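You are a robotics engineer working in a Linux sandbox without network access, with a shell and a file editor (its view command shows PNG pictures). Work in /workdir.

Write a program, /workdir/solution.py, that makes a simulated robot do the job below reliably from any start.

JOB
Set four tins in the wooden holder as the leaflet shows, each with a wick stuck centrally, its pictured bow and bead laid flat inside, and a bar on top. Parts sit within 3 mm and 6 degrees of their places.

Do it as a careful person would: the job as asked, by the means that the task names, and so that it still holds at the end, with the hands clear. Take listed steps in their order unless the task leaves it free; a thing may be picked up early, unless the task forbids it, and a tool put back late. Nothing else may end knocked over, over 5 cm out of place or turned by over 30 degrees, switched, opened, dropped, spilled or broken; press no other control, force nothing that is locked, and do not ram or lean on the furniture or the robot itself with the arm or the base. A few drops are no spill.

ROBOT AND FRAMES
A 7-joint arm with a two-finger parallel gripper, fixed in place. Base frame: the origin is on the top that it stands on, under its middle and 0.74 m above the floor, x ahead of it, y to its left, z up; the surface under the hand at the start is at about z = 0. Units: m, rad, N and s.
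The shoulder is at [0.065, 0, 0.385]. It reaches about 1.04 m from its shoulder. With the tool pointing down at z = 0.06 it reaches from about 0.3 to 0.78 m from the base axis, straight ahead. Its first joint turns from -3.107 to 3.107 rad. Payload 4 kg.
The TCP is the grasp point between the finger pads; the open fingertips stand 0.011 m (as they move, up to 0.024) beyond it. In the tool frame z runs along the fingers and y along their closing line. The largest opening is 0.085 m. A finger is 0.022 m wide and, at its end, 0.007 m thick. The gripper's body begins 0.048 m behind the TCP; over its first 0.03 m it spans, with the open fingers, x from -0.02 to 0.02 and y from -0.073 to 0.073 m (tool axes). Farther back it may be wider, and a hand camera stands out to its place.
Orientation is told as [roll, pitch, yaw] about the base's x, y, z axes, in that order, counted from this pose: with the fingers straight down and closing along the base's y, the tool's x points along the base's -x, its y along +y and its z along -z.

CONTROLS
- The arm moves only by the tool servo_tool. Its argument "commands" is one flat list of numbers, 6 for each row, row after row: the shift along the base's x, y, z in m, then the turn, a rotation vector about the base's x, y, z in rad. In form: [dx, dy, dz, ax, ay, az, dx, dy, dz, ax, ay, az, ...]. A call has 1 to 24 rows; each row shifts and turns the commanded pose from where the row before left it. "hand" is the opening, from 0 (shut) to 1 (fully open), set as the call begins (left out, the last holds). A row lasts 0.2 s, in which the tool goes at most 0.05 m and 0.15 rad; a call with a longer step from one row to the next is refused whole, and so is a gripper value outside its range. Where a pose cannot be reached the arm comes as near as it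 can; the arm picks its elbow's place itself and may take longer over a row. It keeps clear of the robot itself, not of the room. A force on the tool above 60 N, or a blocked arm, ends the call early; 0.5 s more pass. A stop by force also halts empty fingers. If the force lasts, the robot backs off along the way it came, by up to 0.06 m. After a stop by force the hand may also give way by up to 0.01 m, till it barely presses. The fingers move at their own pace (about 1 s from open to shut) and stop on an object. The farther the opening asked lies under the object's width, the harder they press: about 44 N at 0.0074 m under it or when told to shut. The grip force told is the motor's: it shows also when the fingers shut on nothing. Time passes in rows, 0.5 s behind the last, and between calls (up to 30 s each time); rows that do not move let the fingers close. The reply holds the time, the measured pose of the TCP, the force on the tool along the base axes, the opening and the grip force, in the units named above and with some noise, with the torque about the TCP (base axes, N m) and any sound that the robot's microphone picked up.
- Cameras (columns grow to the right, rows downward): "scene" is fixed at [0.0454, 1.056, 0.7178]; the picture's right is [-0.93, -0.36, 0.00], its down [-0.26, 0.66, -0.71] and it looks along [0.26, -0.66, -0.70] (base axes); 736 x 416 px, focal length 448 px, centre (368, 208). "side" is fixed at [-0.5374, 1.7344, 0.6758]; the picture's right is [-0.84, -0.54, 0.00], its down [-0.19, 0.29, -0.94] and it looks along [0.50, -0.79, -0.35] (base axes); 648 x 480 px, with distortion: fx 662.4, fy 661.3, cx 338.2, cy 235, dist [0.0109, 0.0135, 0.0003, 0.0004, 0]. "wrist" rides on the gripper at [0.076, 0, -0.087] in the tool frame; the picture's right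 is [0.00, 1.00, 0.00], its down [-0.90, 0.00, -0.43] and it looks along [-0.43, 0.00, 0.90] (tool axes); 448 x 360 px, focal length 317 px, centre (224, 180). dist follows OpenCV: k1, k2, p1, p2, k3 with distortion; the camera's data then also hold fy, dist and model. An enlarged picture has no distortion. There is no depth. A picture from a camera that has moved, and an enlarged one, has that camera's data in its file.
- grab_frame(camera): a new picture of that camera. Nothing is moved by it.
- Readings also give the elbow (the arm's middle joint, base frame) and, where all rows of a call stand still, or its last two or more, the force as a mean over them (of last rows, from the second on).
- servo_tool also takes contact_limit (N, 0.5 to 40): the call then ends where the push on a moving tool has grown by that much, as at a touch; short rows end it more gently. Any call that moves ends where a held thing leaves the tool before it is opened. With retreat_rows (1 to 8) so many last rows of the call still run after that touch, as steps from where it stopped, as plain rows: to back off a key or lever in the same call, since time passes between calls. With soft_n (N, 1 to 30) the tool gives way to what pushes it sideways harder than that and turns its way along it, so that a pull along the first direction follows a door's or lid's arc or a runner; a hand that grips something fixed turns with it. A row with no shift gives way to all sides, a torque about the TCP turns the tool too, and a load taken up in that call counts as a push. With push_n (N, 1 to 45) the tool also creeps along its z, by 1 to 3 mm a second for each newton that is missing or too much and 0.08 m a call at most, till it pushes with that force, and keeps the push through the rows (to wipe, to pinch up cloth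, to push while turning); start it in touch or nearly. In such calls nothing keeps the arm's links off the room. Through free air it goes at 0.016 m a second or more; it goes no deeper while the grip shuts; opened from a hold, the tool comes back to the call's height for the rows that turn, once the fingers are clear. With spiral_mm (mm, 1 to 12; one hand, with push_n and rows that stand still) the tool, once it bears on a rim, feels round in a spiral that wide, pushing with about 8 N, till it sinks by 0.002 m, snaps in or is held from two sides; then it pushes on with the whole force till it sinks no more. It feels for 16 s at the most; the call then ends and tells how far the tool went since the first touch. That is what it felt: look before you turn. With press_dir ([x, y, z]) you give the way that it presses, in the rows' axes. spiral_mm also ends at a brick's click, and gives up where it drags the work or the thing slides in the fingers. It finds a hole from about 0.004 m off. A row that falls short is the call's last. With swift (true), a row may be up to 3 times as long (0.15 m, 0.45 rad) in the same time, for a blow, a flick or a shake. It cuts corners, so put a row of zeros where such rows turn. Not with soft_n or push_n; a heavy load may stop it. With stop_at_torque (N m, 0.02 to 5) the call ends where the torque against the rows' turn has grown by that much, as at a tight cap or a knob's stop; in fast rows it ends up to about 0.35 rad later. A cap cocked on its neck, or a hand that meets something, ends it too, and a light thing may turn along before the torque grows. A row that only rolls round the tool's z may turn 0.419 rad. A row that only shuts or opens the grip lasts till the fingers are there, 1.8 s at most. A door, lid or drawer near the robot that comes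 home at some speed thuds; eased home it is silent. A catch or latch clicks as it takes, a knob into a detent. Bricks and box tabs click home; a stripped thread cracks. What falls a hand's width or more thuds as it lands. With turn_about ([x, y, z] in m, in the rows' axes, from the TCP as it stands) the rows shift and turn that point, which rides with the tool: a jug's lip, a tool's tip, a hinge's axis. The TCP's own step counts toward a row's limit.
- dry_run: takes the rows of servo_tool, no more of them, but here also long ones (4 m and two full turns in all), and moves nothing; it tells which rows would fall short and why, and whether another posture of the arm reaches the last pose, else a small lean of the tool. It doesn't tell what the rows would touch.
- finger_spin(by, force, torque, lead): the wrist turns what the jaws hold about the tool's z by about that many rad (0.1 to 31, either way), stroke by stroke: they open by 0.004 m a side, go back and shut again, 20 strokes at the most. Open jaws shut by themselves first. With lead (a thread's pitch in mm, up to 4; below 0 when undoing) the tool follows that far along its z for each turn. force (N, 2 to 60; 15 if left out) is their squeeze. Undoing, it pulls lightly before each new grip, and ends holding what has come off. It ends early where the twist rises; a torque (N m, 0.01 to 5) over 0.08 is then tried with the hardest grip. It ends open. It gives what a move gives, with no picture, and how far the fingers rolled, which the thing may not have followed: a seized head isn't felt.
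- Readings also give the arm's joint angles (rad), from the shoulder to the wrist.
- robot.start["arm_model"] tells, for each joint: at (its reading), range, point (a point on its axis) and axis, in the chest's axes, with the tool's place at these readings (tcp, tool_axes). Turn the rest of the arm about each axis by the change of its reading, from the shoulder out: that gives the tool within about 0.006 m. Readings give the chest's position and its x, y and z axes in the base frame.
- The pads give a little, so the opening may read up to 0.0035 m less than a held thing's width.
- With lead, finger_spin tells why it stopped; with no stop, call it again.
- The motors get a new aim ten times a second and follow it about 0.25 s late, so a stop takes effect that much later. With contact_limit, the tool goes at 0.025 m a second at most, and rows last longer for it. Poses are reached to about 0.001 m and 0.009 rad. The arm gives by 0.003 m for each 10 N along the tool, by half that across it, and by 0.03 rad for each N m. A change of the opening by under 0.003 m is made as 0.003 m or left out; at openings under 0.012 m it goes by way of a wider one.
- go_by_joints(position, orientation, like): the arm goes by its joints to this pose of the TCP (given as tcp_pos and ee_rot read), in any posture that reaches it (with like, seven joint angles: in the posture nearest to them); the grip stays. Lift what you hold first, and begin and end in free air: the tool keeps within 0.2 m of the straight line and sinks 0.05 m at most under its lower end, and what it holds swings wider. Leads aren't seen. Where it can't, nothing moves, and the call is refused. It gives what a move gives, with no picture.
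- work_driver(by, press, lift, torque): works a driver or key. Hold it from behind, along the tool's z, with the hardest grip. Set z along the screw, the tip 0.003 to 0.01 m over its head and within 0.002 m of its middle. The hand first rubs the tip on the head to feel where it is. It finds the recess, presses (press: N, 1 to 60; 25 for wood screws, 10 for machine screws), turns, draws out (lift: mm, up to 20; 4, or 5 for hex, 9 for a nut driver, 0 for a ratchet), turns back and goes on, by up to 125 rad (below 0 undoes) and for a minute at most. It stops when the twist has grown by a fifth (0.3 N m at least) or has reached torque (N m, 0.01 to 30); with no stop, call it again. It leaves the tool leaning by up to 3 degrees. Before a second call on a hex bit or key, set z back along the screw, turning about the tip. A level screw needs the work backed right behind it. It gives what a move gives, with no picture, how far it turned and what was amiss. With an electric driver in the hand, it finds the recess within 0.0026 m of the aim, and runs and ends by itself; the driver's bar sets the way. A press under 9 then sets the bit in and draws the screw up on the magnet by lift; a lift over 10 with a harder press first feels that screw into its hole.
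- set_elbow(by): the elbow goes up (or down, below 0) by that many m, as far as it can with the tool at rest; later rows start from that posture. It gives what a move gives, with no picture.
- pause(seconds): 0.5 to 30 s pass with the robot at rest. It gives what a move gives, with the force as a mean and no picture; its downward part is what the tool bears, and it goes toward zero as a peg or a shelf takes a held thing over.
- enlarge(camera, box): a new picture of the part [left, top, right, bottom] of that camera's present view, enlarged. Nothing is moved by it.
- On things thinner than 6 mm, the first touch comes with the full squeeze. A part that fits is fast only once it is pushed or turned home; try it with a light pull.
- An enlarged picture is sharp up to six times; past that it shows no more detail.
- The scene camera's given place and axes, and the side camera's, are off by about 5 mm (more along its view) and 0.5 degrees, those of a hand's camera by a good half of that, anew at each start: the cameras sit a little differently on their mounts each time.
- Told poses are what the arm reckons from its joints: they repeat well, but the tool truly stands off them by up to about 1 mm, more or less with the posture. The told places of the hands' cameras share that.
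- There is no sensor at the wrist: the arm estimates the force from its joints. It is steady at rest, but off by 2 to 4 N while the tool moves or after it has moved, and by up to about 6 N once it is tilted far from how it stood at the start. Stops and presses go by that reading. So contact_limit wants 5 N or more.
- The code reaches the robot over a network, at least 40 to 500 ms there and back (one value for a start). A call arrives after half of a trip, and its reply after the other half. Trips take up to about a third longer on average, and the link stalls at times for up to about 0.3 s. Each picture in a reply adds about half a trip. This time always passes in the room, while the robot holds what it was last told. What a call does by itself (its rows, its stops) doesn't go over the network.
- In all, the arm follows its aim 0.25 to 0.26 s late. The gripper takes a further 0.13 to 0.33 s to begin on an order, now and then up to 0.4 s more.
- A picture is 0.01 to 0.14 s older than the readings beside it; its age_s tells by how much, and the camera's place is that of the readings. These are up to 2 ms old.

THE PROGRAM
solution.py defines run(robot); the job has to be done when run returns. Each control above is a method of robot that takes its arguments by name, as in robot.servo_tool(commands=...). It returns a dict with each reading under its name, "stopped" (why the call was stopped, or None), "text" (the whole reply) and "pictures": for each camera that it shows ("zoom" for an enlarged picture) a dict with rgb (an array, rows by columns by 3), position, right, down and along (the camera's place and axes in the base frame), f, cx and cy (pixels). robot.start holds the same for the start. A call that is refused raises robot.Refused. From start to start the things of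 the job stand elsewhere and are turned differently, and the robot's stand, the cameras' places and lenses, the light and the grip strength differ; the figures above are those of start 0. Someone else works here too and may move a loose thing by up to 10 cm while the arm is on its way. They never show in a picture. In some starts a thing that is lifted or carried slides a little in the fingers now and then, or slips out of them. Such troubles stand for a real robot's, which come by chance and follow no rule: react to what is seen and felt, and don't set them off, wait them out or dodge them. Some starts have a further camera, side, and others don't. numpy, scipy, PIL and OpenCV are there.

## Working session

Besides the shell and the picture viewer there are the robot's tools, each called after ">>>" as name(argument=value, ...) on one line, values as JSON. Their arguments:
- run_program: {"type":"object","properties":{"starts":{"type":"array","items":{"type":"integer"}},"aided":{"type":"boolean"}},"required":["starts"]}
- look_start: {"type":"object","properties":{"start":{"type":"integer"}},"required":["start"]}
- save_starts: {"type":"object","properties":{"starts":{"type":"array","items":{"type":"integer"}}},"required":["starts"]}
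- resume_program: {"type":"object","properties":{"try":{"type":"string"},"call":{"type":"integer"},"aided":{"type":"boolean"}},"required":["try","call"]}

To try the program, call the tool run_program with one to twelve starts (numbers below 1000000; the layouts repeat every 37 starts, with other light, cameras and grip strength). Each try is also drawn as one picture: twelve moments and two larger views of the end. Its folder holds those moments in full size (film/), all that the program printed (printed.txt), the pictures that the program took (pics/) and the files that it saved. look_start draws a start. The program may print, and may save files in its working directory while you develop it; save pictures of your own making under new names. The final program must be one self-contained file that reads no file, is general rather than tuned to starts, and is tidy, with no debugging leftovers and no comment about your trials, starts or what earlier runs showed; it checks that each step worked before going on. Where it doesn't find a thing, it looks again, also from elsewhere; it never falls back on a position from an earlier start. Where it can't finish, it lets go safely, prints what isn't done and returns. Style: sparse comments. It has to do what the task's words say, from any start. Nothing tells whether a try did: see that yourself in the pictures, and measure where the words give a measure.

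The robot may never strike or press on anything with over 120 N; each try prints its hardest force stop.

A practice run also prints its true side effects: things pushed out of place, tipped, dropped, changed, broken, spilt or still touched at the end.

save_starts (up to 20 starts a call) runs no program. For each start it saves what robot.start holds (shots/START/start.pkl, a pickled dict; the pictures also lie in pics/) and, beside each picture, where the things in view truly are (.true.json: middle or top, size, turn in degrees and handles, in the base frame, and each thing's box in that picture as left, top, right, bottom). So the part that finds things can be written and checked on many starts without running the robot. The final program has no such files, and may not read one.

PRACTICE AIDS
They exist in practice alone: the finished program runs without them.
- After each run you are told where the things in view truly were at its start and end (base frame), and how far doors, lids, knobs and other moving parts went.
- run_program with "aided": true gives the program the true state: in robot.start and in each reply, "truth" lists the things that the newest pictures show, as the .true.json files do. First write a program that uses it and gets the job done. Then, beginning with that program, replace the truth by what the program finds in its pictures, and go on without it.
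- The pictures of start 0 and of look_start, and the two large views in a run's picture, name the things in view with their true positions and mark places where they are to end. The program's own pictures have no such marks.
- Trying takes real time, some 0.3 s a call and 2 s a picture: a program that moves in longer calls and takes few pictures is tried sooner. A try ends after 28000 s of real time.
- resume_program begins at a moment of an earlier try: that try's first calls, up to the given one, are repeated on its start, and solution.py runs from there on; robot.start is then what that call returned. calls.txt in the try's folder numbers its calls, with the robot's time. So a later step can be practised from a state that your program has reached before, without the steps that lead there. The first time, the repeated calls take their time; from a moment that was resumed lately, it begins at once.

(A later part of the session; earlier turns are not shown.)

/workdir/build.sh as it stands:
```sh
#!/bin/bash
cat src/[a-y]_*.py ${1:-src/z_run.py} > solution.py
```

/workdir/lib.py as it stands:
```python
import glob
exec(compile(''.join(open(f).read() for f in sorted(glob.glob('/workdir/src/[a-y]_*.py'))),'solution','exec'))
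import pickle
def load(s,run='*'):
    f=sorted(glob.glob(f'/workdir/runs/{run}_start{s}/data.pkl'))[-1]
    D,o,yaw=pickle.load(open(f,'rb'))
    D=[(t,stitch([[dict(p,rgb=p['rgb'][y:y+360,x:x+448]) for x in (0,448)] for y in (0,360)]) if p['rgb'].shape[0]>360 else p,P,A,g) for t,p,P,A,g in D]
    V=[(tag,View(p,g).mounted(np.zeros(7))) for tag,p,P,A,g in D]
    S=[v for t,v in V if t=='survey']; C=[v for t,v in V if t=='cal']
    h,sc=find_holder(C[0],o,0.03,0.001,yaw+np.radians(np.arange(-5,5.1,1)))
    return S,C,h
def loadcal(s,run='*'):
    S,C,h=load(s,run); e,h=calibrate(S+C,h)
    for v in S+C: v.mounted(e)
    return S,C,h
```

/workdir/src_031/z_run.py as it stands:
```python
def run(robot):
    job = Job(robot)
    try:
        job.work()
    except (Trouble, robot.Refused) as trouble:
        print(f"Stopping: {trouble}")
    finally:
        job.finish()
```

```bash
cd /workdir; cat src/g_job.py | tail -n +421; cat src/z_run.py
```

```text
                       yaw=heading(spin @ unit(part.yaw)))

    def line_up(self, foot, yaw=None):
        """Looks at the held part; gives the pose that brings it to its place."""
        expected = self.in_hand()
        seen = self.look_at(expected)
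        if not self.holding():
            raise Trouble(f"the {seen.kind} slipped out")
        slack = 0.002 if seen.kind in ("bow", "bead") else 0.004
        if seen.score < 0.8 * GOOD_FIT[seen.kind] or apart(seen.foot, expected.foot) > slack:
            raise Slid(f"the {seen.kind} has slid in the fingers")
        return carried(self.arm.pose, replace(seen, foot=at_height(seen.foot, expected.foot[2])), foot,
                       seen.yaw if yaw is None else yaw)

    def release(self, by):
        """Opens the fingers by so much, and by more if they stay on the part."""
        arm, before = self.arm, self.arm.gap
        self.held = None
        for extra in (0.0, 0.0015, 0.003):
            arm.open_to(before + by + extra)
            arm.rest(1)
            if arm.gap > min(before + 0.002, FULL_GAP - 0.001):
                break

    def let_go(self, by=None):
        self.release(by or self.grip.wide - self.grip.width)
        self.check(self.arm.shift(-0.065 * self.arm.pose.axes[:, 2], 0.012))

    # ---- putting down

    def free_spots(self, part):
        """Bare places on the bench with room all round, the handiest first."""
        world = self.world
        spots = world.holder.out(lattice((-0.3, -0.3), (0.3, 0.3), 0.02))
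        taken = np.vstack([world.fixtures, world.furniture] + [body_points(p) for p in world.parts if p is not part])
        room = cKDTree(taken[:, :2]).query(spots[:, :2])[0] - (0.03 if part.kind in ("tin", "bar") or part.lying else 0.01)
        out = np.linalg.norm((spots - SHOULDER)[:, :2], axis=1)
        costs = (4 * ramp(room, 0.07 if part.lying else 0.045, 0.01) + 10 * np.maximum(abs(out - 0.47) - 0.1, 0)
                 + 2 * np.linalg.norm(spots - part.foot, axis=1) + np.linalg.norm(spots - world.holder.origin, axis=1))
        return [spots[k] for k in np.argsort(costs) if room[k] > 0.012 and not world.cluttered(spots[k])
                and world.floor(spots[k]) == 0]

    def park(self):
        """Sets the held part down on the bench, where it can be taken in a better grip."""
        arm, part, grip = self.arm, self.held, self.grip
        goal, height = part, 0.0
        if grip.rights:
            spin = Rotation.align_vectors([UP], [part.axis])[0].as_matrix()
            grip = replace(grip, pose=Pose(part.foot + spin @ (grip.pose.p - part.foot), spin @ grip.pose.axes))
            goal = replace(part, axis=UP.copy())
        elif part.lying:
            height = max(TAB_R, part.foot[2] - lowest(grip.pose, finger_boxes(grip.width)))
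        best = (np.inf, None, None)
        for rank, spot in enumerate(self.free_spots(part)[:40:3]):
            places = [(at_height(spot - goal.lying * WICK_H / 2 * unit(a), height + 0.0007), a) for a in all_round(12)]
            if goal.lying or part.kind in ("bow", "bar"):
                places = [place for place in places if self.handy(replace(goal, foot=place[0], yaw=place[1]))]
            cost, pose, place = self.best_pose(goal, grip, places, [part])
            best = min(best, (cost + 0.05 * rank, pose, place), key=lambda option: option[0])
            if best[0] < 0.3 + 0.05 * rank:
                break
        if best[0] > 4:
            raise Trouble(f"there is no room to set a {part.kind} down")
        _, pose, (foot, yaw) = best
        self.travel(pose.moved(0.025 * UP))
        self.approach(pose, -UP, 0.01)
        self.feel(pose.p - arm.pose.p)
        if goal.lying:
            part.foot, part.yaw, part.axis = at_height(foot, TAB_R), yaw, np.cos(0.12) * unit(yaw) - np.sin(0.12) * UP
        else:
            part.foot, part.yaw, part.axis = at_height(foot, 0.0), yaw, UP.copy()
        self.let_go()

    def handy(self, part):
        """Whether a part that lay so could be taken in the grip that it needs next."""
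        if part.lying:
            part = replace(part, foot=at_height(part.foot, TAB_R), axis=np.cos(0.12) * unit(part.yaw) - np.sin(0.12) * UP)
        clearance = self.world.obstacles([self.held])
        return any((grip.direct or grip.rights) and within_reach(grip.pose) and within_reach(grip.hover)
                   and strain(grip.pose) < 0.3 and min(clearance(p, grip.wide) for p in (grip.pose, grip.hover)) > 0.005
                   for grip in GRIPS[part.kind](part, self.world))

    def carry_over(self, k, rise):
        """Brings the held part above its place in pocket k; gives that place."""
        _, pose, place = self.best_pose(self.held, self.grip, self.places(self.held, self.grip, k), self.contents(k))
        if pose is None:
            raise Slid(f"the {self.held.kind} cannot reach its place in this grip")
        self.travel(pose.moved(rise * UP))
        return place

    def touch_down(self, k, slack):
        """Sets the held part on the tin's floor until it is seen to stand in its place there."""
        arm, part, way = self.arm, self.held, -unit(self.world.holder.yaw)
        self.sight(k)
        goal = self.line_up(self.aim(part.kind, k))
        self.check(arm.shift(at_height(goal.p - 0.0016 * way - arm.pose.p, 0.0)))
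        for attempt in range(5):
            self.approach(goal.moved(-0.0016 * way), -UP, 0.002 if attempt else 0.003)
            self.check(arm.glide(goal, way))
            if not self.feel(-0.009 * UP) or abs(arm.pose.p[2] - goal.p[2]) > (0.005 if part.kind == "wick" else 0.0025):
                raise Slid(f"the {part.kind} does not meet the tin's floor where it should")
            self.sight(k)
            aim = self.aim(part.kind, k)
            seen = self.look_at(replace(self.in_hand(), foot=at_height(self.in_hand().foot, aim[2])))
            if seen.score < (0.25 if part.kind == "bead" else 0.36):
                raise Slid(f"the {part.kind} has slid in the fingers")
            part_off = Frame(aim, self.world.holder.yaw).into(seen.foot)
            if inside(part_off, np.multiply(slack, 1 + attempt / 3)):
                break
            goal = arm.pose.moved(at_height(aim - seen.foot, 0.0))
        return at_height(seen.foot, aim[2])

    def put_tin(self, k):
        arm = self.arm
        foot, _ = self.carry_over(k, 0.02)
        goal = self.line_up(foot)
        self.approach(goal, -UP, 0.011)
        self.feel(goal.p - 0.002 * UP - arm.pose.p)
        if arm.pose.p[2] > goal.p[2] + 0.003:
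            raise Slid("the tin does not go into its pocket")
        self.let_go(0.01)
        return foot, 0.0

    def put_wick(self, k):
        self.carry_over(k, 0.035)
        for attempt in range(4):
            try:
                foot = self.touch_down(k, (0.0004, 0.0009))
            except Trouble:
                foot = at_height(self.in_hand().foot, self.aim("wick", k)[2])
                if not self.holding() or not self.lifts_tin(k):
                    raise
                break
            self.check(self.arm.shift(-(0.0015 + 0.0004 * attempt) * UP, 0.001))
            self.arm.rest(12)
            if self.lifts_tin(k):
                break
        else:
            raise Slid("the wick does not stick")
        self.let_go(0.012)
        return foot, 0.0

    def lifts_tin(self, k):
        """Lifts the held wick a little; if the tin comes up with it, sets that down again."""
        arm, tin, low = self.arm, self.done["tin"][k], self.arm.pose
        self.check(arm.shift(0.011 * UP, 0.002))
        view, merits = [self.close_up(tin.middle, 0.042)], []
        for by in (arm.pose.p - low.p, 0.0):
            seen = fit_rim(view, replace(tin, foot=tin.foot + by), (0.002, 0.001))
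            merits.append(seen.score - apart(seen.foot, tin.foot + by) / 0.005)
        if merits[0] > merits[1]:
            self.check(arm.shift(low.p + 0.0012 * UP - arm.pose.p, 0.002))
        return merits[0] > merits[1]

    def put_bow(self, k):
        """The fingers straddle the wick and drop the bow from as low as they fit into the tin."""
        arm = self.arm
        _, yaw = self.carry_over(k, 0.064)
        tin = self.sight(k)
        foot = Frame(tin.foot, yaw).out([BOW_DROP, 0], tin.foot[2] + TIN_FLOOR)
        goal = self.line_up(foot + 0.0095 * UP, yaw)
        self.approach(goal, -UP, 0.056)
        self.approach(goal, -UP, 0.018)
        if self.feel(goal.p - arm.pose.p) and arm.pose.p[2] > goal.p[2] + 0.004:
            raise Slid("the bow does not go into the tin")
        for _ in range(3):
            self.release(0.003)
            arm.open_to(0.016)
            if arm.gap < 0.019:
                break
        self.check(arm.shift(0.065 * UP, 0.012))
        return foot, yaw

    def put_bead(self, k):
        """The fingers open no farther than they must, as the tin's wall is close behind them."""
        arm = self.arm
        self.carry_over(k, 0.064)
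        foot = self.touch_down(k, (0.0005, 0.001))
        before, self.held = arm.gap, None
        for wider in (0.001, 0.0016, 0.003, 0.0045):
            arm.open_to(before + wider)
            arm.rest(1)
            if arm.gap > max(before + 0.0006, 2 * BEAD_R + 0.0004):
                break
        self.check(arm.shift(0.012 * UP + 0.0015 * unit(self.world.holder.yaw), 0.003))
        self.check(arm.shift(0.058 * UP, 0.012))
        return foot, 0.0

    def put_bar(self, k):
        arm, wick = self.arm, self.done["wick"][k]
        foot, yaw = self.carry_over(k, 0.042)
        self.sight(k)
        foot, tip = self.aim("bar", k), wick.foot + WICK_H * UP
        over = self.line_up(tip, yaw)
        self.approach(over, -UP, 0.003)
        if self.feel(-0.016 * UP):
            self.check(arm.shift(0.02 * UP))
            raise Slid("the bar does not go over the wick")
        goal = over.moved(foot - tip)
        self.approach(goal, -UP, 0.005)
        self.feel(goal.p - 0.002 * UP - arm.pose.p)
        if arm.pose.p[2] > goal.p[2] + 0.003:
            raise Slid("the bar does not sit down on the tin")
        self.let_go(0.008)
        return foot, yaw

    # ---- checking and correcting

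    def twist_off(self, part):
        """How far a part is turned from its place."""
        yaw = part.yaw - self.world.holder.yaw
        return {"bow": wrap(yaw), "bar": wrap(2 * yaw - np.pi) / 2}.get(part.kind, 0.0)

    def misfit(self, part, k):
        """The share of what is allowed that a part is off its place, by the pocket or by the tin."""
        if not part.flat:
            return np.inf
        place = self.done["tin"][k].foot + PLACE[part.kind] * unit(self.world.holder.yaw)
        off = max(apart(part.foot, place), apart(part.foot, place - self.play[k]))
        return max(np.hypot(off, 0.0013 * (part.kind == "bow")) / 0.003, abs(self.twist_off(part)) / np.radians(6))

    def bow_lies_well(self, k, strict):
        bow, wick = self.done["bow"][k], self.done["wick"][k]
        clear = apart(bow.foot, wick.foot) > min(BOW_CLEAR, apart(self.aim("bow", k), wick.foot)) - 0.00025
        return clear and self.misfit(bow, k) < (0.9 if strict else 0.97) and abs(self.twist_off(bow)) < np.radians(3.5 if strict else 4.5)

    def drag(self, k):
        """Presses the fingertips on the bow, astride the wick, and draws it toward its place."""
        arm, bow, wick = self.arm, self.done["bow"][k], self.done["wick"][k]
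        shift = at_height(self.aim("bow", k) - bow.foot, 0.0)
        way = shift / np.linalg.norm(shift)
        slips_off_tab = 0.0005 * (apart(bow.foot, wick.foot) < 0.0122 and shift @ way > 0.0012)
        shift, spin = way * min(0.004, shift @ way - slips_off_tab), np.clip(-self.twist_off(bow), -0.25, 0.25)
        along = heading(bow.foot + shift / 2 - wick.foot) - spin / 2
        spot = bow.foot + 0.0055 * unit(along) + (BOW_H - 0.0002) * UP
        poses = [pad_on(spot, tool_axes(along + flip), 0.0105, edge) for flip, edge in ((0, PAD_HALF), (np.pi, -PAD_HALF))]
        start = min(poses, key=lambda pose: strain(pose) + 0.05 * abs(pose.twist - arm.twist) + 9 * (not within_reach(pose)))
        arm.open_to(0.0105)
        self.travel(start.moved(0.056 * UP))
        self.approach(start.moved(-0.001 * way), -UP, 0.004)
        self.check(arm.shift(0.0007 * way))
        if self.feel(-0.008 * UP):
            goal = carried(arm.pose, bow, bow.foot + shift, bow.yaw + spin)
            self.check(arm.shift(-0.0009 * UP))
            halfway = Pose(at_height(goal.p - 0.5 * shift, arm.pose.p[2]), goal.axes)
            if abs(spin) > 0.02 or shift @ way > 0.002:
                self.check(arm.follow(line(arm.pose, halfway, 0.001)))
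            self.check(arm.glide(goal, way))
            bow.foot, bow.yaw = bow.foot + shift, bow.yaw + spin
        self.check(arm.shift(0.06 * UP, 0.016))

    def confirm(self, k):
        """Measures what is in pocket k, and draws the bow into its place."""
        self.inspect(k)
        for attempt in range(8):
            if not self.done["bow"][k] or self.done["bead"][k] or self.bow_lies_well(k, attempt < 3):
                break
            self.drag(k)
            self.inspect(k)

    # ---- the steps

    def loose(self, kind, k):
        parts = self.world.of(kind, placed=False)
        if kind in ("bow", "bead"):
            inks = self.world.palette.inks[kind]

            def unlike(part, ink):
                return np.linalg.norm((part.tone - ink)[1:])

            parts = [part for part in parts if unlike(part, inks[k]) < min(0.45, 0.1 + min(unlike(part, ink) for ink in inks))]
        return parts

    def in_the_way(self, k):
        """Loose parts where the tin of pocket k has to go."""
        return [part for part in self.world.parts if not part.placed and part.kind != "tin"
                and np.linalg.norm((body_points(part) - self.world.pocket(k))[:, :2], axis=1).min() < TIN_R + 0.005]

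    def unload(self):
        """Puts down what is still held and gets the hand clear; tells whether a part was set down in good order."""
        arm = self.arm
        if self.held and self.holding():
            try:
                self.check(arm.shift(0.02 * UP))
                self.park()
                return True
            except Trouble:
                arm.shift(-max(0.0, lowest(arm.pose, finger_boxes(arm.gap) + self.load())) * UP, 0.004, contact_limit=5)
                arm.open_to(arm.gap + 0.004)
        self.held = None
        arm.shift(0.04 * UP)
        return False

    def put(self, kind, k):
        """Fetches a part for pocket k; tells whether it went there, or only to where it is handier."""
        blocking = self.in_the_way(k) if kind == "tin" else []
        parts = blocking or self.loose(kind, k)
        if not parts:
            raise Trouble(f"no {kind} was found")
        self.take(parts, None if blocking else k)
        part = self.held
        if blocking or not self.grip.direct:
            self.park()
            return False
        part.foot, part.yaw = getattr(self, "put_" + kind)(k)
        part.axis, part.placed, self.done[kind][k] = UP.copy(), True, part
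        return True

    def step(self, kind, k):
        setbacks = 0
        for _ in range(20):
            try:
                if self.done[kind][k] or self.put(kind, k):
                    self.confirm(k)
                    return
            except Trouble as trouble:
                print(f"{kind} {k + 1}: {trouble}")
                setbacks += 1
                if setbacks == self.patience:
                    break
                if isinstance(trouble, Gone):
                    trouble.part.placed, self.done[trouble.part.kind][k] = False, None
                if not self.unload():
                    self.look_again()
        raise Trouble(f"{kind} {k + 1} could not be put in")

    def work(self):
        for kind, k in itertools.product(self.done, range(4)):
            if not self.done[kind][k]:
                self.step(kind, k)

    def finish(self):
        self.unload()
        self.arm.shift(max(0.0, 0.2 - self.arm.pose.p[2]) * UP, 0.03)
        undone = [f"{kind} {k + 1}" for kind, parts in self.done.items() for k, part in enumerate(parts)
                  if not part or self.misfit(part, k) > 1]
        print("Not done: " + ", ".join(undone) if undone else "All four tins are ready.")


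def run(robot):
    job = Job(robot)
    try:
        job.get_bearings()
        job.work()
    except (Trouble, robot.Refused) as trouble:
        print(f"Stopping: {trouble}")
    finally:
        job.finish()
```

```bash
cd /workdir; cat src/f_grips.py src/e_world.py
```

```text
# ---------------------------------------------------------------- ways to take a part

KNOT_X = 0.0013


@dataclass
class Grip:
    pose: Pose
    wide: float  # the opening on the way in and out
    width: float  # the opening on the part
    squeeze: float  # the opening asked
    cost: float
    direct: bool = False  # whether the part can go to its place in this grip
    rights: bool = False  # whether it serves to stand a lying wick up

    @property
    def hover(self):
        return self.pose.backed(0.065)


def pad_on(point, axes, gap, across=0.0, back=0.0):
    """The pose that brings a spot between the pads, `back` from their tips, to a point."""
    return Pose(point - axes @ np.array([across, 0, tip_reach(gap) - back]), axes)


def pitched(side, degrees):
    """Tool axes leaning about the closing line; above 0 the hand leans away from its camera."""
    return tool_axes(side, np.radians(degrees), side + np.pi)


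def low_corner(degrees):
    return -PAD_HALF * np.clip(degrees / 25, -1, 1)


def tips_at(pose, gaps, z):
    return pose.moved((z - min(lowest(pose, finger_boxes(gap)) for gap in gaps)) * UP)


def carried(pose, part, foot, yaw):
    """The pose that keeps the hand's hold on a part when that is at another place."""
    spin = turn((yaw - part.yaw) * UP)
    return Pose(foot + spin @ (pose.p - part.foot), spin @ pose.axes)


def all_round(count=24):
    return np.arange(count) * 2 * np.pi / count


def tin_grips(tin, world):
    for side, lean in itertools.product(all_round(), (0, 10, -10, 20, -20, 30, -30, 38, 45)):
        pose = pad_on(tin.foot + (TIN_H - 0.0005) * UP, pitched(side, lean), 0.057, back=0.0115)
        for wide in (0.072, 0.066):
            yield Grip(pose, wide, 0.0572, 0.054, abs(lean) / 30 + (wide < 0.07) * 0.5, direct=abs(lean) <= 30)


def wick_grips(wick, world):
    if not wick.lying:
        for side, lean in itertools.product(all_round(), (0, 10, -10, 20, -20, 30, -30)):
            pose = pad_on(wick.foot + 0.042 * wick.axis, pitched(side, lean), 0.0023, back=0.01)
            yield Grip(pose, 0.018, 0.0023, 0.0, abs(lean) / 30, direct=lean == 0 and wick.axis[2] > np.cos(0.06))
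        return
    for flip in (0, 1):
        side, sign = wick.yaw + flip * np.pi, 2 * flip - 1
        if wick.foot[2] < TAB_R + 0.0015 and world.floor(wick.foot + WICK_H * wick.axis) == 0 and wick.axis[2] < -0.08:
            for lean in (44, 40):
                pose = pad_on(wick.foot + 0.034 * wick.axis, pitched(side, sign * lean), 0.0023, low_corner(sign * lean))
                yield Grip(tips_at(pose, [0.0023], 0.0), 0.016, 0.0023, 0.0, (44 - lean) / 10 - 1, rights=True)
        for spot, lean, wide in itertools.product((0.02, 0.025, 0.03, 0.036, 0.044), (0, 15, -15, 30, -30), (0.014, 0.009)):
            point = wick.foot + spot * wick.axis
            pose = pad_on(point, pitched(side, lean), 0.0023, low_corner(lean))
            yield Grip(tips_at(pose, [0.0023], max(world.floor(point), point[2] - 0.003)), wide, 0.0023, 0.0,
                       1.5 + abs(lean) / 30 + abs(spot - 0.025) * 30 + (wide < 0.01) * 0.4)


def bow_grips(bow, world):
    """The pads take the tips of the loops with their very edge, so that they fit into the tin."""
    for flip, lean in itertools.product((0, 1), (0, 8, -8, 16, -16, 24, -24)):
        side = bow.yaw + flip * np.pi
        edge = (1 - 2 * flip) if lean == 0 else -np.sign(lean)
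        outward = edge * (1 - 2 * flip)
        corner = bow.frame.out([KNOT_X + outward * (0.0007 if lean == 0 else 0.003), 0], bow.foot[2] + 0.002)
        yield Grip(pad_on(corner, pitched(side, lean), 0.0229, edge * PAD_HALF), 0.032, 0.0229, 0.019,
                   abs(lean) / 30, direct=lean == 0)


def bead_grips(bead, world):
    """The pads take the bead with a corner; a slight lean keeps their other corner above the bow."""
    for side, lean in itertools.product(all_round(), (6.5, -6.5, 16, -16, 26, -26)):
        beyond, below = (0.0018, 0.0017) if abs(lean) < 10 else (0.003, 0.0025)
        corner = bead.foot + (BEAD_MID - below) * UP - np.sign(lean) * beyond * unit(side)
        yield Grip(pad_on(corner, pitched(side, lean), 0.0148, -np.sign(lean) * PAD_HALF), 0.022, 0.0148, 0.011,
                   abs(lean) / 30 + 0.3 * (lean < 0), direct=abs(lean) < 10)


def bar_grips(bar, world):
    for flip, lean, roll in itertools.product((0, np.pi), (0, 10, -10, 20, -20, 30, -30, 38, 44), (0, 12, -12)):
        for side, shifts, wide, width in ((bar.yaw + flip, (0, 0.015, -0.015, 0.028, -0.028), 0.026, 0.014),
                                          (bar.yaw + flip + np.pi / 2, (0, 0.005, -0.005), FULL_GAP, 0.076)):
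            if roll and width > 0.02:
                continue
            axes = pitched(side, lean) @ turn([np.radians(roll), 0, 0])
            for shift in shifts:
                across = low_corner(lean) * (1 if width < 0.02 else 0.7)
                pose = pad_on(bar.foot + 0.004 * UP + shift * unit(side), axes, width, across)
                plain = not (lean or roll)
                yield Grip(tips_at(pose, (wide, width), bar.foot[2] + (0.004 if plain else 0.0015)), wide, width,
                           width - 0.003, abs(lean) / 30 + abs(roll) / 8 + abs(shift) * 20 + 0.5 * (width > 0.02),
                           direct=abs(lean) <= 10 and not roll and not shift and width < 0.02)


GRIPS = {"tin": tin_grips, "wick": wick_grips, "bow": bow_grips, "bead": bead_grips, "bar": bar_grips}


def strain(pose):
    """How near a pose takes the arm to its stops, or to rolling its forearm over."""
    _, below, beside = wrist_bend(pose)
    return (0.5 * (pose.twist / 2.75) ** 4 + 0.3 * ramp(np.hypot(*pose.wrist[:2]), 0.28, 0.25)
            + 0.8 * ramp(abs(beside) - 0.7 * max(below, 0), 0.03, 0.25))


def risk(room):
    return 1.5 * ramp(room, 0.007, 0.0) + (4 - 1000 * room if room < 0 else 0)


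# ---------------------------------------------------------------- what stands on the bench

STAND = np.array([-0.083, -0.123, 0.058]), np.array([0.123, 0.223, 0.101])
POLE = np.array([-0.085, 0.145, 0.0]), np.array([-0.015, 0.215, 0.7])
TRAY_HALF, TRAY_FLOOR, TRAY_RIM = np.array([0.097, 0.054]), 0.004, 0.008
CARD_HALF, CARD_TOP = np.array([0.092, 0.0225]), 0.006
LEAFLET_WIDTH, LEAFLET_HEIGHT, LEAFLET_SLOPE = 0.42, 0.3, np.radians(62)


def find_slab(views, area, palette, half):
    """A pale-edged, flat rectangle of the given size, or None."""
    grid = Grid(*area, 0.0025)
    edge, count = mosaic(views, grid, 0.007, palette.grey)
    taken, _ = mosaic(views, grid, 0.007, lambda view: 1 - palette.bare(view))
    taken[count == 0] = 0.5
    scores, yaws = best_turn(grid.step, 0.125, np.radians(np.arange(0, 180, 2)), lambda local: (
        mean_under(edge, inside(local, half) & ~inside(local, half - 0.004)) / 3
        + mean_under(taken, inside(local, half)) * 2 / 3
        - mean_under(taken, inside(local, half + 0.008) & ~inside(local, half + 0.001))))
    for row, col in summits(scores, 0.65, 20):
        return Frame(grid.place(col, row), grid.frame.yaw + yaws[row, col])
    return None


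def find_leaflet(views, holder, palette):
    """The middle of the leaflet's foot, with x pointing behind it, or None."""
    grid = Grid(holder, 0.6, 0.004)
    bare, count = mosaic(views, grid, 0.002, palette.bare)
    grey, _ = mosaic(views, grid, 0.002, palette.grey)
    sheet = np.float32((count > 0) * grey * (1 - bare))

    def score(local):
        depth, along = local[..., 0], abs(local[..., 1]) - LEAFLET_WIDTH / 2
        return (mean_under(sheet, (abs(depth - 0.005) < 0.005) & (along < 0))
                + mean_under(bare, (abs(depth + 0.005) < 0.005) & (along < 0))
                + mean_under(bare, (abs(depth - 0.005) < 0.005) & (abs(along - 0.02) < 0.02)) / 2) / 2.5

    scores, yaws = best_turn(grid.step, 0.26, np.radians(np.arange(0, 360, 1.5)), score)
    for row, col in summits(scores, 0.8, 30):
        return Frame(grid.place(col, row), holder.yaw + yaws[row, col])
    return None


def lies_on(frame, half, points):
    return inside(frame.into(points), half) if frame else np.zeros(np.shape(points)[:-1], bool)


def shell(low, high, step):
    points = lattice(low, high, step)
    return points[np.any(np.isclose(points, low) | np.isclose(points, high), axis=1)]


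def body_points(part):
    if part.kind == "wick":
        return np.vstack([part.foot + np.outer(np.linspace(0, WICK_H, 15), part.axis), tab_ring(part.foot, part.axis, 12)])
    if part.kind == "tin":
        return part.foot + np.vstack([ring(TIN_R, TIN_H, 48), ring(0.026, TIN_H / 2), ring(TIN_FOOT_R, 0)])
    if part.kind == "bead":
        return part.foot + np.vstack([ring(BEAD_R, BEAD_MID, 10), ring(0.004, 2 * BEAD_MID - 0.001, 5)])
    half, top = (BAR_HALF, BAR_H) if part.kind == "bar" else (BOW_HALF, BOW_H)
    return part.frame.out(lattice(-half, half, 0.005), part.foot[2] + top)


def hull_points(part):
    """Points round all that a part hides from above."""
    points = body_points(part)
    if part.kind == "wick":
        return points
    points = np.vstack([points, points - np.outer(points[:, 2] - part.foot[2], UP) * (part.kind != "bead")])
    return (points[:, None] + ring(0.001, 0, 4)).reshape(-1, 3)


def box_gap(local, boxes):
    """The least distance of points from the boxes; below 0 inside one."""
    least = 1.0
    for low, high in boxes:
        beyond = np.maximum(np.subtract(low, local), local - high)
        worst = beyond.max(1)
        k = worst < min(least, 0.04)
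        if k.any():
            least = min(least, np.where(worst[k] < 0, worst[k], np.linalg.norm(np.maximum(beyond[k], 0), axis=1)).min())
    return min(least, 0.04)


class World:
    """The holder, the tray, the loose parts and whatever else is in the hand's way."""

    def __init__(self, views, holder):
        self.holder, self.area = holder, (holder, 0.45)
        self.palette = Palette(views, holder)
        self.leaflet = find_leaflet(views, holder, self.palette)
        self.parts = []
        self.map(views)

    def map(self, views):
        """Carves away all the space through which a camera has seen the bare top."""
        self.tray, self.card = (find_slab(views, self.area, self.palette, half) for half in (TRAY_HALF, CARD_HALF))
        self.grid = grid = Grid(self.holder, 0.6, 0.004)
        points = grid.points(0)
        clear = {view: cv2.erode(np.maximum(self.palette.bare(view), self.palette.wooden(view)), np.ones((2, 2)))
                 for view in views}
        known = self.on_holder(points, 0.006) | lies_on(self.tray, TRAY_HALF + 0.006, points)
        known |= lies_on(self.card, CARD_HALF + 0.006, points)
        known |= np.all((points[..., :2] > STAND[0][:2] - 0.03) & (points[..., :2] < STAND[1][:2] + 0.03), -1)
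        for tin in spot_tins(views, self.area, self.palette):
            if fit_rim(showing(views, tin.middle), tin).score > 0.4:
                known |= np.linalg.norm(points - tin.foot, axis=-1) < TIN_R + 0.012
        behind = np.zeros(grid.shape, bool)
        if self.leaflet:
            behind = inside(self.leaflet.into(points) - [0.15, 0], [0.152, LEAFLET_WIDTH / 2 + 0.004])

        share, count = mosaic(views, grid, 0.004, clear.get)
        solid = ndimage.binary_opening((share * count < 0.5) & ~known & ~behind, np.ones((5, 5)))
        self.heights = np.zeros(grid.shape)
        blobs, _ = ndimage.label(solid)
        big = np.bincount(blobs.ravel())[blobs] * grid.step ** 2 > 0.005
        levels = np.arange(0.008, 0.275, 0.012)
        cloud = []
        for z in levels:
            self.heights[solid] = z
            share, count = mosaic(views, grid, z, clear.get)
            above = solid & (share * count < 0.5) & (big | (z < 0.04))
            skin = solid & ~ndimage.binary_erosion(above, iterations=2, border_value=1)
            cloud.append(points[::2, ::2][skin[::2, ::2]] + z * UP)
            solid = above
        self.heights[behind] = 0.3
        cloud += [shell(*STAND, 0.012), shell(*POLE, 0.02)]
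        if self.leaflet:
            face = lattice((0, -LEAFLET_WIDTH / 2), (LEAFLET_HEIGHT, LEAFLET_WIDTH / 2), 0.008)
            cloud.append(self.leaflet.out(face * [np.cos(LEAFLET_SLOPE), 1]) + np.outer(face[:, 0] * np.sin(LEAFLET_SLOPE), UP))
        self.furniture = np.vstack(cloud)

        top = lattice(HOLDER_LOW, HOLDER_HIGH, 0.005)
        top = top[np.linalg.norm(top[:, None] - POCKETS, axis=2).min(1) > POCKET_R]
        low = [self.holder.out(top, HOLDER_TOP)]
        if self.card:
            low.append(self.card.out(lattice(-CARD_HALF, CARD_HALF, 0.005), CARD_TOP))
        if self.tray:
            low.append(self.tray.out(shell(-TRAY_HALF + 0.001, TRAY_HALF - 0.001, 0.004), TRAY_RIM))
        self.fixtures = np.vstack(low)

    def on_holder(self, points, margin=0.0):
        local = self.holder.into(points)
        return np.all((local > HOLDER_LOW - margin) & (local < HOLDER_HIGH + margin), -1)

    def pocket(self, k):
        return self.holder.out(POCKETS[k], POCKET_FLOOR)

    def cell(self, point):
        col, row = np.clip(self.grid.cell(point).round().astype(int), 0, 2 * self.grid.mid)
        return row, col

    def cluttered(self, point):
        return self.heights[self.cell(point)] > 0

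    def floor(self, point):
        """The height of what a small thing at this place rests on."""
        for tin in self.of("tin"):
            if apart(tin.foot, point) < TIN_R - 0.004:
                return tin.foot[2] + TIN_FLOOR
        if self.on_holder(point):
            return POCKET_FLOOR if min(apart(self.pocket(k), point) for k in range(4)) < POCKET_R else HOLDER_TOP
        if lies_on(self.tray, TRAY_HALF, point):
            return TRAY_FLOOR
        return CARD_TOP if lies_on(self.card, CARD_HALF, point) else 0.0

    def of(self, kind, placed=None):
        return [part for part in self.parts if part.kind == kind and placed in (None, part.placed)]

    def obstacles(self, skip=(), berth=0.001):
        """A function that tells how near the hand, with its load, comes to anything."""
        small = np.vstack([self.fixtures] + [body_points(part) for part in self.parts if part not in skip])

        def clearance(pose, gap, load=()):
            boxes = finger_boxes(gap) + body_boxes(gap) + list(load)
            least = lowest(pose, body_boxes(gap))
            for points, size in ((self.furniture, 0.005), (small, berth)):
                near = points[(abs(points - pose.out([0, 0, -0.13])) < 0.25).all(1)]
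                local = pose.into(near)
                local = local[(abs(local[:, :2]) < 0.14).all(1) & (local[:, 2] < 0.11)]
                if len(local):
                    least = min(least, box_gap(local, boxes) - size)
            return least

        return clearance
```

```bash
cd /workdir; cat exp/dev.py exp/w4.py exp/watch.py res.sh lg tr; ls exp runs
```

```text
import time, pickle
np.set_printoptions(suppress=True, linewidth=200, precision=2)
class PK(pickle.Pickler):
    def persistent_id(self,o):
        if isinstance(o,type) and globals().get(o.__name__) is o: return o.__name__
class UP_(pickle.Unpickler):
    def persistent_load(self,name): return globals()[name]
import builtins
class Proxy:
    def __init__(s,r): s.r,s.n,s.truth=r,0,None
    def __getattr__(s,k):
        f=getattr(s.r,k)
        if k in('start','Refused'): return f
        def g(**kw):
            s.n+=1; rep=f(**kw)
            if k not in('enlarge','grab_frame','dry_run'):
                c=np.reshape(kw.get('commands',[0]*6),(-1,6))
                builtins.print(s.n,f"{rep['clock']:.0f}s",k[:5],len(c),np.round(c.sum(0)*1000,1),'->',np.round(np.array(rep['tcp_pos'])*1000,1),np.round(np.array(rep['ee_rot'])*1000),'q',np.round(rep['joint angles'],2),'F',np.round(rep['wrist_force']),rep['finger_gap'],(rep['stopped'] or '')[:60],file=TRACE,flush=True)
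            if rep.get('truth') and k in('enlarge','grab_frame'): s.truth=rep['truth']
            return rep
        return g
def run(robot):
    global TRACE; TRACE=open('trace.txt','w')
    robot=Proxy(robot)
    if 'STATES' in globals():
        globals()['STATE']=STATES[min(STATES,key=lambda t:abs(t-robot.r.start['clock']))]
        robot.start=dict(robot.r.start,pictures={'wrist':dict(rgb=np.zeros((360,448,3)),f=316.9,cx=224.,cy=180.)})
    job = Job(robot); job.patience=3; t0=time.time(); LOG=open('log.txt','w'); VIEWS=[]
    def log(*a): print(f'{job.arm.reply["clock"]:.0f}s', *a, file=LOG, flush=True)
    def loc(p):
        h=job.world.holder
        return f'{p.kind} {np.append(h.into(p.foot),p.foot[2])*1000} yaw {np.degrees(wrap(p.yaw-h.yaw)):.1f}'+(f' ax {p.axis}' if p.kind=='wick' else '')+f' sc {p.score:.2f}'
    def hook(obj,name,after):
        f=getattr(obj,name)
        def g(*a,**k):
            r=f(*a,**k); after(r,*a,**k); return r
        setattr(obj,name,g)
    hook(job,'take_stock',lambda r,v:(log('STOCK',round(time.time()-t0),*['\n    '+loc(p) for p in job.world.parts if not p.placed]),pickle.dump(([(x.rgb.clip(0,255).astype(np.uint8),x.told,x.f,x.centre,x.gap) for x in v],job.mount,job.holder.origin,job.holder.yaw),open(f'survey{job.surveys}.pkl','wb'))))
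    hook(job,'apply',lambda r,m,h,v:log('mount',m*1000,h.origin*1000,np.degrees(h.yaw)))
    hook(job,'plan',lambda r,ps,k:log('PLAN',k,loc(r[0]),'cost',round(r[1].cost,2),'direct',r[1].direct,'rights',r[1].rights,'lean',np.degrees(r[1].pose.tilt).round(),'twist',round(r[1].pose.twist,2),'w',r[1].wide))
    n=[0]
    def true(p):
        T=robot.truth; T=T.get('things',[]) if isinstance(T,dict) else T or []
        T=[t for t in T if p.kind==t['name'].split()[-1]]
        if not T: return ''
        t=min(T,key=lambda t:apart(t['centre'],p.middle)); h=job.world.holder
        if apart(t['centre'],p.middle)>0.03: return ''
        return f"TRUE {np.append(h.into(np.array(t['centre'])),t['centre'][2])*1000} yaw {np.degrees(wrap(np.radians(t['yaw']+90)-h.yaw)):.0f} tilt {t['tilt']}"
    def seen(r,p,**k): log('  look #%d'%n[0],loc(r),'d',np.round(job.world.holder.into(r.foot)-job.world.holder.into(p.foot),5)*1000,round(np.degrees(wrap(r.yaw-p.yaw)),1),true(r))
    step=job.step; job.true=true
    def dumped(kind,k):
        PK(open(f'state_{kind}{k}_{robot.n}.pkl','wb')).dump({a:getattr(job,a) for a in('mount','world','done','holder','ghosts','surveys','play')}); step(kind,k)
    job.step=dumped
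    hook(job,'look_at',seen)
    def keep(r,*a): VIEWS.append((r.rgb.astype(np.uint8),r.told,r.f,r.centre,r.gap)); n[0]=len(VIEWS)-1
    hook(job,'close_up',keep)
    hook(job,'feel',lambda r,by:log('  feel',by*1000,r,'z',round(job.arm.pose.p[2]*1000,1),'F',job.arm.force))
    hook(job,'take',lambda r,*a:log('  took gap',job.arm.gap,job.arm.reply['grip_force'],'q',np.round(job.arm.reply['joint angles'],1)))
    hook(job,'lifts_tin',lambda r,k:log('  lifts',r))
    hook(job.arm,'glide',lambda r,g,w:log('  glide left',round((g.p-job.arm.pose.p)@w*1000,2)))
    def insp(r,k):
        f=Frame(job.world.pocket(k),job.holder.yaw)
        log('INSPECT #%d'%n[0],k,*[f"| {p.kind} {f.into(p.foot)*1000} {np.degrees(job.twist_off(p)):.1f} m{job.misfit(p,k):.2f} s{p.score:.2f}"+(' t'+true(p).split()[-1] if true(p) else '') for p in job.contents(k)])
    hook(job,'inspect',insp)
    hook(job.arm,'unflip',lambda r:log('  UNFLIP',job.arm.reply['joint angles']))
    hook(job,'park',lambda r:log('  parked'))
    hook(job,'study',lambda r,w:log('  studied',loc(w)))
    hook(job.arm,'note',lambda r,rep:r and log('  STOP',r[:150],'gap',rep['finger_gap']))
    hook(job.arm,'can_follow',lambda r,p:r or log('  dry run says no'))
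    globals()['print']=lambda *a,**k:(builtins.print(*a,**k), k.get('file') or builtins.print('!!',*a,file=LOG,flush=True))
    try:
        if 'STATE' in globals():
            import io,zlib,base64
            job.__dict__.update(UP_(io.BytesIO(zlib.decompress(base64.b64decode(STATE)))).load())
            job.arm.level=job.mount[6]; job.arm.note(job.arm.reply); job.arm.rest(1)
            experiment(job,log)
        else: job.get_bearings(); job.work()
    except (Trouble, robot.Refused) as trouble:
        print(f"Stopping: {trouble}")
    finally:
        job.finish()
        pickle.dump((VIEWS,job.mount,job.holder.origin,job.holder.yaw),open('views.pkl','wb'))
        print('real',round(time.time()-t0))
import random
PARS=[(0.0015,(0.003,)),(0.0015,(0.001,0.0016,0.003)),(0.0025,(0.003,)),(0.0007,(0.003,))]
def put_bead(self,k):
    arm,way=self.arm,-unit(self.world.holder.yaw); drop,steps=PAR
    self.carry_over(k,0.064); self.sight(k)
    goal=self.line_up(self.aim('bead',k)+drop*UP)
    self.check(arm.shift(at_height(goal.p-0.0016*way-arm.pose.p,0.0)))
    self.approach(goal.moved(-0.0016*way),-UP,0.0)
    self.check(arm.glide(goal,way))
    t=self.sight(k); seen=self.look_at(self.in_hand()); f=Frame(self.world.pocket(k),self.holder.yaw)
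    before,self.held=arm.gap,None; G=[before]; z=arm.pose.p[2]-goal.p[2]
    for w in steps:
        c=arm.reply['clock']; arm.open_to(before+w); G+=[round(arm.reply['clock']-c,2)]; arm.rest(1); G+=[arm.gap]
        if arm.gap>max(before+0.0006,2*BEAD_R+0.0004): break
    LOGF('  W',PAR,'dz',round(z*1000,1),'tin',f.into(t.foot)*1000,'bead',f.into(seen.foot)*1000,G)
    self.check(arm.shift(0.012*UP-0.0015*way,0.003)); self.check(arm.shift(0.058*UP,0.012))
    return at_height(seen.foot,self.aim('bead',k)[2]),0.0
Job.put_bead=put_bead
_bg=bead_grips
GRIPS['bead']=lambda b,w:[replace(g,squeeze=0.0122) for g in _bg(b,w)]
def experiment(job,log):
    globals()['LOGF']=log; n=0
    for k in range(4):
        job.inspect(k)
        for i in range(3):
            globals()['PAR']=PARS[n%len(PARS)]; n+=1
            if i==0: job.step('bead',k)
            else:
                b=job.done['bead'][k]
                if not b.flat or job.misfit(b,k)>1: break
                way=unit(job.holder.yaw); g=min((g for g in GRIPS['bead'](b,job.world) if g.direct and within_reach(g.pose)),key=lambda g:-g.pose.axes[:,2]@way*50+strain(g.pose))
                g.pose=carried(g.pose,b,b.foot,b.yaw+wrap(job.holder.yaw-heading(g.pose.axes[:,2])))
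                job.arm.open_to(0.0175); job.travel(g.pose.moved(0.06*UP)); p=replace(b); job.update(b,job.look_at(b)); g.pose=carried(g.pose,p,b.foot,b.yaw)
                job.approach(g.pose,-UP,0.02); job.feel(g.pose.p-job.arm.pose.p); job.arm.open_to(g.squeeze); job.arm.rest(2); job.held,job.grip=b,g; g.pose=job.arm.pose
                job.arm.shift(0.06*UP,0.01); log('  W regrip',job.arm.gap)
                b.foot,b.yaw=job.put_bead(k); job.inspect(k)
def truths(job,cam='scene',kinds=('bead',)):
    job.robot.grab_frame(camera=cam); T=job.robot.truth; T=T.get('things',[]) if isinstance(T,dict) else T
    out=[]
    for k in range(4):
        f=Frame(job.world.pocket(k),job.holder.yaw)
        out+=[f"{k}{t['name'].split()[-1]}{np.round(f.into(np.array(t['centre']))*1000).astype(int)}t{t['tilt']}" for t in sorted(T,key=lambda t:t['name'].split()[-1]) if apart(t['centre'],f.origin)<0.03 and t['name'].split()[-1] in kinds]
    return ' '.join(out)
def watch(job,log,kinds=('bead','tin'),zmax=1):
    arm=job.arm; send=arm.send; last=[None]
    def watched(rows,**o):
        r=send(rows,**o)
        if arm.pose.p[2]<zmax:
            s=truths(job,kinds=kinds); log('   W',np.round(np.sum(rows,0)[:3]*1000,1),'at',np.round(job.holder.into(arm.pose.p)*1000),'z',round(arm.pose.p[2]*1000,1),'gap',arm.gap,'Fz',arm.force[2],bool(r),s if s!=last[0] else '='); last[0]=s
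        return r
    arm.send=watched
#!/bin/bash
# res.sh RUN "STARTS" KINDk EXPFILE
./build.sh exp/dev.py; cat $4 >> solution.py; echo 'STATES={}' >> solution.py
for s in $2; do f=$(ls runs/$1_start$s/state_$3_*.pkl | head -1); n=${f##*_}; n=${n%.pkl}; echo $f
python - >> solution.py <<P
import zlib,base64,re
t=[l for l in open('runs/$1_start$s/trace.txt') if int(l.split()[0])<=$n][-1].split()[1][:-1]
print('STATES[%s]='%t,base64.b64encode(zlib.compress(open('$f','rb').read())))
P
done; ls -la solution.py
#!/bin/bash
grep -v '^    ' runs/$1_start$2/log.txt | sed "s,STOP stopped in row.*as much as was asked.*gap,touch gap,; s,direct ,D,; s,rights ,R," | grep -v ' touch gap' | tr -s " " | cut -c1-${3:-210}
#!/bin/bash
cat runs/$1_start$2/trace.txt | tr -s ' ' | sed 's/servo //; s/\[ /[/g; s/\. / /g; s/\.\]/]/g; s/ \]/]/g' | awk -v m=${5:-0} "\$1>=$3 && \$1<=$4 && (\$3>=m || \$3!~/^[0-9]/)" | cut -c1-190
exp:
bead.py
bias.py
bond.py
cont.py
dev.py
drag.py
flip.py
leaf.py
lobes.py
lobes2.py
stick.py
survey.py
v.py
w2.py
w3.py
w4.py
w5.py
watch.py

runs:
002_start1
003_start2
004_start0
005_start0
006_start0
007_start0
008_start0
009_start0
010_start0
011_start0
012_start0
013_start0
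014_start0
015_start0
016_start0
017_start16
017_start7
018_start15
018_start16
018_start18
018_start7
019_start0
020_start0
020_start2
020_start5
021_start0
021_start2
021_start5
022_start0
022_start2
022_start5
023_start0
023_start2
023_start5
024_start0
024_start2
024_start5
025_start2
026_start2
027_start0
028_start0
029_start0
030_start0
031_start0
032_start0
032_start2
033_start0
034_start0
035_start0
036_start0
037_start0
038_start0
038_start1
038_start2
038_start3
038_start4
038_start5
039_start5
040_start5
041_start5
042_start4
043_start0
043_start1
043_start2
043_start3
043_start4
043_start5
043_start6
043_start7
043_start8
043_start9
044_start3
045_start3
046_start3
047_start3
048_start3
```

```bash
cd /workdir; grep -E ' W |INSPECT|!!' runs/047_start3/log.txt | tr -s ' ' | cut -c1-230; cat exp/w3.py; cat vv.py | head -60
```

```text
875s INSPECT #1 0 | tin [-0.18 -0.35] 0.0 m0.13 s1.00 t0 | wick [-2.65 0.3 ] 0.0 m0.89 s1.00 | bow [10.62 0.7 ] -0.3 m0.74 s0.92 t0
905s W (0.0015, (0.003,)) dz 0.1 tin [-0.09 -0.33] bead [-14.79 0.42] [0.014, 2.2, 0.0168]
913s INSPECT #8 0 | tin [-0.3 0.38] 0.0 m0.16 s1.00 t0 | wick [-2.75 1.1 ] 0.0 m0.99 s1.00 | bow [11.57 2.56] 1.3 m1.21 s0.93 t0 | bead [-13.95 -3.14] 0.0 minf s0.95 t38
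917s INSPECT #10 1 | tin [ 0.52 -0.01] 0.0 m0.17 s1.00 t0 | wick [-1.21 -0.18] 0.0 m0.58 s1.00 t0 | bow [11.78 -0.56] -0.1 m0.94 s0.94 t0
949s W (0.0025, (0.003,)) dz -0.4 tin [0.56 0.39] bead [-13.62 0.29] [0.014, 2.2, 0.0168]
957s INSPECT #17 1 | tin [ 0.36 -0.23] 0.0 m0.14 s1.00 t0 | wick [-1.51 -0.56] 0.0 m0.63 s1.00 t0 | bow [11.62 -0.91] -0.0 m0.92 s0.94 t0 | bead [-14.04 -0.56] 0.0 m0.61 s0.91 t0
971s W regrip 0.0144
984s W (0.0007, (0.003,)) dz -0.6 tin [ 0.4 -0.08] bead [-14.65 0.51] [0.0144, 2.2, 0.0172]
992s INSPECT #24 1 | tin [-0.56 0.14] 0.0 m0.19 s1.00 t0 | wick [-2.5 -0.15] 0.0 m0.83 s1.00 t0 | bow [11.16 -0.41] 1.0 m0.92 s0.94 t0 | bead [-15.1 0.66] 0.0 m0.86 s0.90 t0
1006s W regrip 0.0136
1016s W (0.0015, (0.003,)) dz -0.2 tin [-0.42 0.34] bead [-15.52 1.29] [0.0136, 2.2, 0.0164]
1024s INSPECT #31 1 | tin [-0.39 0.81] 0.0 m0.30 s1.00 t0 | wick [-2.36 0.41] 0.0 m0.80 s1.00 t0 | bow [11.5 1.11] 4.6 m0.96 s0.94 t0 | bead [-16.2 2.32] 0.0 m1.43 s0.90 t0
1028s INSPECT #33 2 | tin [ 0.02 -0.28] 0.0 m0.09 s1.00 t0 | wick [-1.61 0.2 ] 0.0 m0.57 s1.00 t0 | bow [11.35 0.73] 0.1 m0.86 s0.91 t0
1061s W (0.0015, (0.001, 0.0016, 0.003)) dz 0.4 tin [ 0.17 -0.18] bead [-13.82 -0.34] [0.0144, 2.1, 0.0152, 0.9, 0.0152, 1.4, 0.018]
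1070s INSPECT #40 2 | tin [-0.11 0.38] 0.0 m0.13 s1.00 t0 | wick [-1.89 0.75] 0.0 m0.68 s1.00 t0 | bow [11.91 1.83] 0.1 m1.13 s0.89 t0 | bead [-14.77 1.03] 0.0 minf s0.92 t38
1076s INSPECT #42 3 | tin [0.2 0.61] 0.0 m0.21 s1.00 t0 | wick [-1.94 0.66] 0.0 m0.71 s1.00 t0 | bow [11.14 1.18] 2.5 m0.84 s0.89
1106s W (0.0007, (0.003,)) dz -0.5 tin [0.61 0.77] bead [-14.15 1.03] [0.0136, 2.2, 0.0164]
1117s INSPECT #49 3 | tin [0.3 0.34] 0.0 m0.15 s1.00 t0 | wick [-2. 0.48] 0.0 m0.77 s1.00 t0 | bow [11.15 0.75] 2.7 m0.78 s0.89 | bead [-14.64 0.73] 0.0 m0.79 s0.92
1131s W regrip 0.014
1143s W (0.0015, (0.003,)) dz -0.3 tin [-0.06 0.53] bead [-15.57 0.49] [0.014, 2.0, 0.0172]
1152s INSPECT #56 3 | tin [-0.24 0.27] 0.0 m0.12 s1.00 t0 | wick [-2.53 0.4 ] 0.0 m0.85 s1.00 t0 | bow [10.64 0.77] 2.3 m0.69 s0.90 | bead [-15.22 -1.57] 0.0 m1.02 s0.92
!! Not done: bow 1, bow 3, bead 1, bead 2, bead 3, bead 4, bar 1, bar 2, bar 3, bar 4
!! real 136
def truths(job,cam='scene',kinds=('bead',)):
    job.robot.grab_frame(camera=cam); T=job.robot.truth; T=T.get('things',[]) if isinstance(T,dict) else T
    out=[]
    for k in range(4):
        f=Frame(job.world.pocket(k),job.holder.yaw)
        out+=[f"{k}{t['name'].split()[-1]}{np.round(f.into(np.array(t['centre']))*1000).astype(int)}t{t['tilt']}" for t in sorted(T,key=lambda t:t['name'].split()[-1]) if apart(t['centre'],f.origin)<0.03 and t['name'].split()[-1] in kinds]
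    return ' '.join(out)
def watch(job,log,kinds=('bead','tin'),zmax=1):
    arm=job.arm; send=arm.send; last=[None]
    def watched(rows,**o):
        r=send(rows,**o)
        if arm.pose.p[2]<zmax:
            s=truths(job,kinds=kinds); log('   W',np.round(np.sum(rows,0)[:3]*1000,1),'at',np.round(job.holder.into(arm.pose.p)*1000),'z',round(arm.pose.p[2]*1000,1),'gap',arm.gap,'Fz',arm.force[2],bool(r),s if s!=last[0] else '='); last[0]=s
        return r
    arm.send=watched
def experiment(job,log):
    arm=job.arm; send=arm.send; cur=[0]
    def watched(rows,**o):
        r=send(rows,**o); k=cur[0]; f=Frame(job.world.pocket(k),job.holder.yaw)
        if arm.pose.p[2]<0.058 and apart(arm.pose.p,f.origin)<0.02:
            t=job.done['tin'][k]; b=job.done['bow'][k]; v=job.close_up(b.middle-0.004*unit(f.yaw),0.027)
            t=fit_tin([v],t); b=job.refit(b,[v])
            log('   W',np.round(np.sum(rows,0)[:3]*1000,1),'at',f.into(arm.pose.p)*1000,'z',round(arm.pose.p[2]*1000,1),'gap',arm.gap,'Fz',arm.force[2],bool(r),'tin',f.into(t.foot)*1000,'bow',(f.into(b.foot)-f.into(t.foot))*1000,round(np.degrees(job.twist_off(b)),1))
        return r
    arm.send=watched
    for k in range(4):
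        cur[0]=k; job.inspect(k); job.step('bead',k)
from lib import *
from tools import *
def views(run):
    V,mount,o,yaw=pickle.load(open(run+'/views.pkl','rb'))
    return [mk(v,mount) for v in V],Frame(o,yaw)
def mk(v,mount):
    rgb,told,f,c,gap=v
    return View(dict(rgb=rgb,position=told[0],right=told[1][0],down=told[1][1],along=told[1][2],f=f,cx=c[0]+.5,cy=c[1]+.5),gap).mounted(mount)
def survey(run,n=1):
    V,mount,o,yaw=pickle.load(open(f'{run}/survey{n}.pkl','rb'))
    return [mk(v,mount) for v in V],Frame(o,yaw)
def bgr(v,mask=False):
    im=v.rgb.clip(0,255).astype(np.uint8)[:,:,::-1].copy()
    if mask:
        cs,_=cv2.findContours(np.uint8(v.free<.5),cv2.RETR_LIST,cv2.CHAIN_APPROX_NONE); cv2.drawContours(im,cs,-1,(0,0,255),1)
    return im
def dots(im,v,pts,col=(0,255,0)):
    for p in v.project(pts): cv2.circle(im,tuple(int(round(x*8)) for x in p),8,col,-1,cv2.LINE_AA,3)
    return im
import re
np.set_printoptions(suppress=True,precision=2,linewidth=200)
def looks(run):
    V,h=views(run); L={}
    for l in open(run+'/log.txt'):
        m=re.search(r'look #(\d+) (\w+) \[(.*?)\] yaw (\S+)(?: ax \[(.*?)\])?',l)
        if m:
            x=np.array(m[3].split(),float)/1000
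            L[int(m[1])]=Part(m[2],h.out(x[:2],x[2]),h.yaw+np.radians(float(m[4])),np.array(m[5].split(),float) if m[5] else UP)
    return V,h,L
def show(run,ks,cols=3,scale=1.0,marks=True):
    V,h,L=looks(run); ims=[]
    for k in ks:
        im=bgr(V[k],marks)
        if k in L and marks: dots(im,V[k],body_points(L[k]))
        cv2.putText(im,str(k),(3,14),0,.5,(0,255,255)); ims.append(im)
    montage(ims,cols,scale=scale)
def crop(v,p,half,out=330):
    c=v.project(p); r=half*v.scale(p); s=out/2/r
    M=np.array([[s,0,out/2-s*c[0]],[0,s,out/2-s*c[1]]])
    im=cv2.warpAffine(bgr(v),M,(out,out),flags=cv2.INTER_CUBIC)
    def mark(P,col=(0,255,0)):
        for q in v.project(P)*s+M[:,2]: cv2.circle(im,tuple(int(x) for x in q),1,col,-1)
        return im
    return im,mark
```

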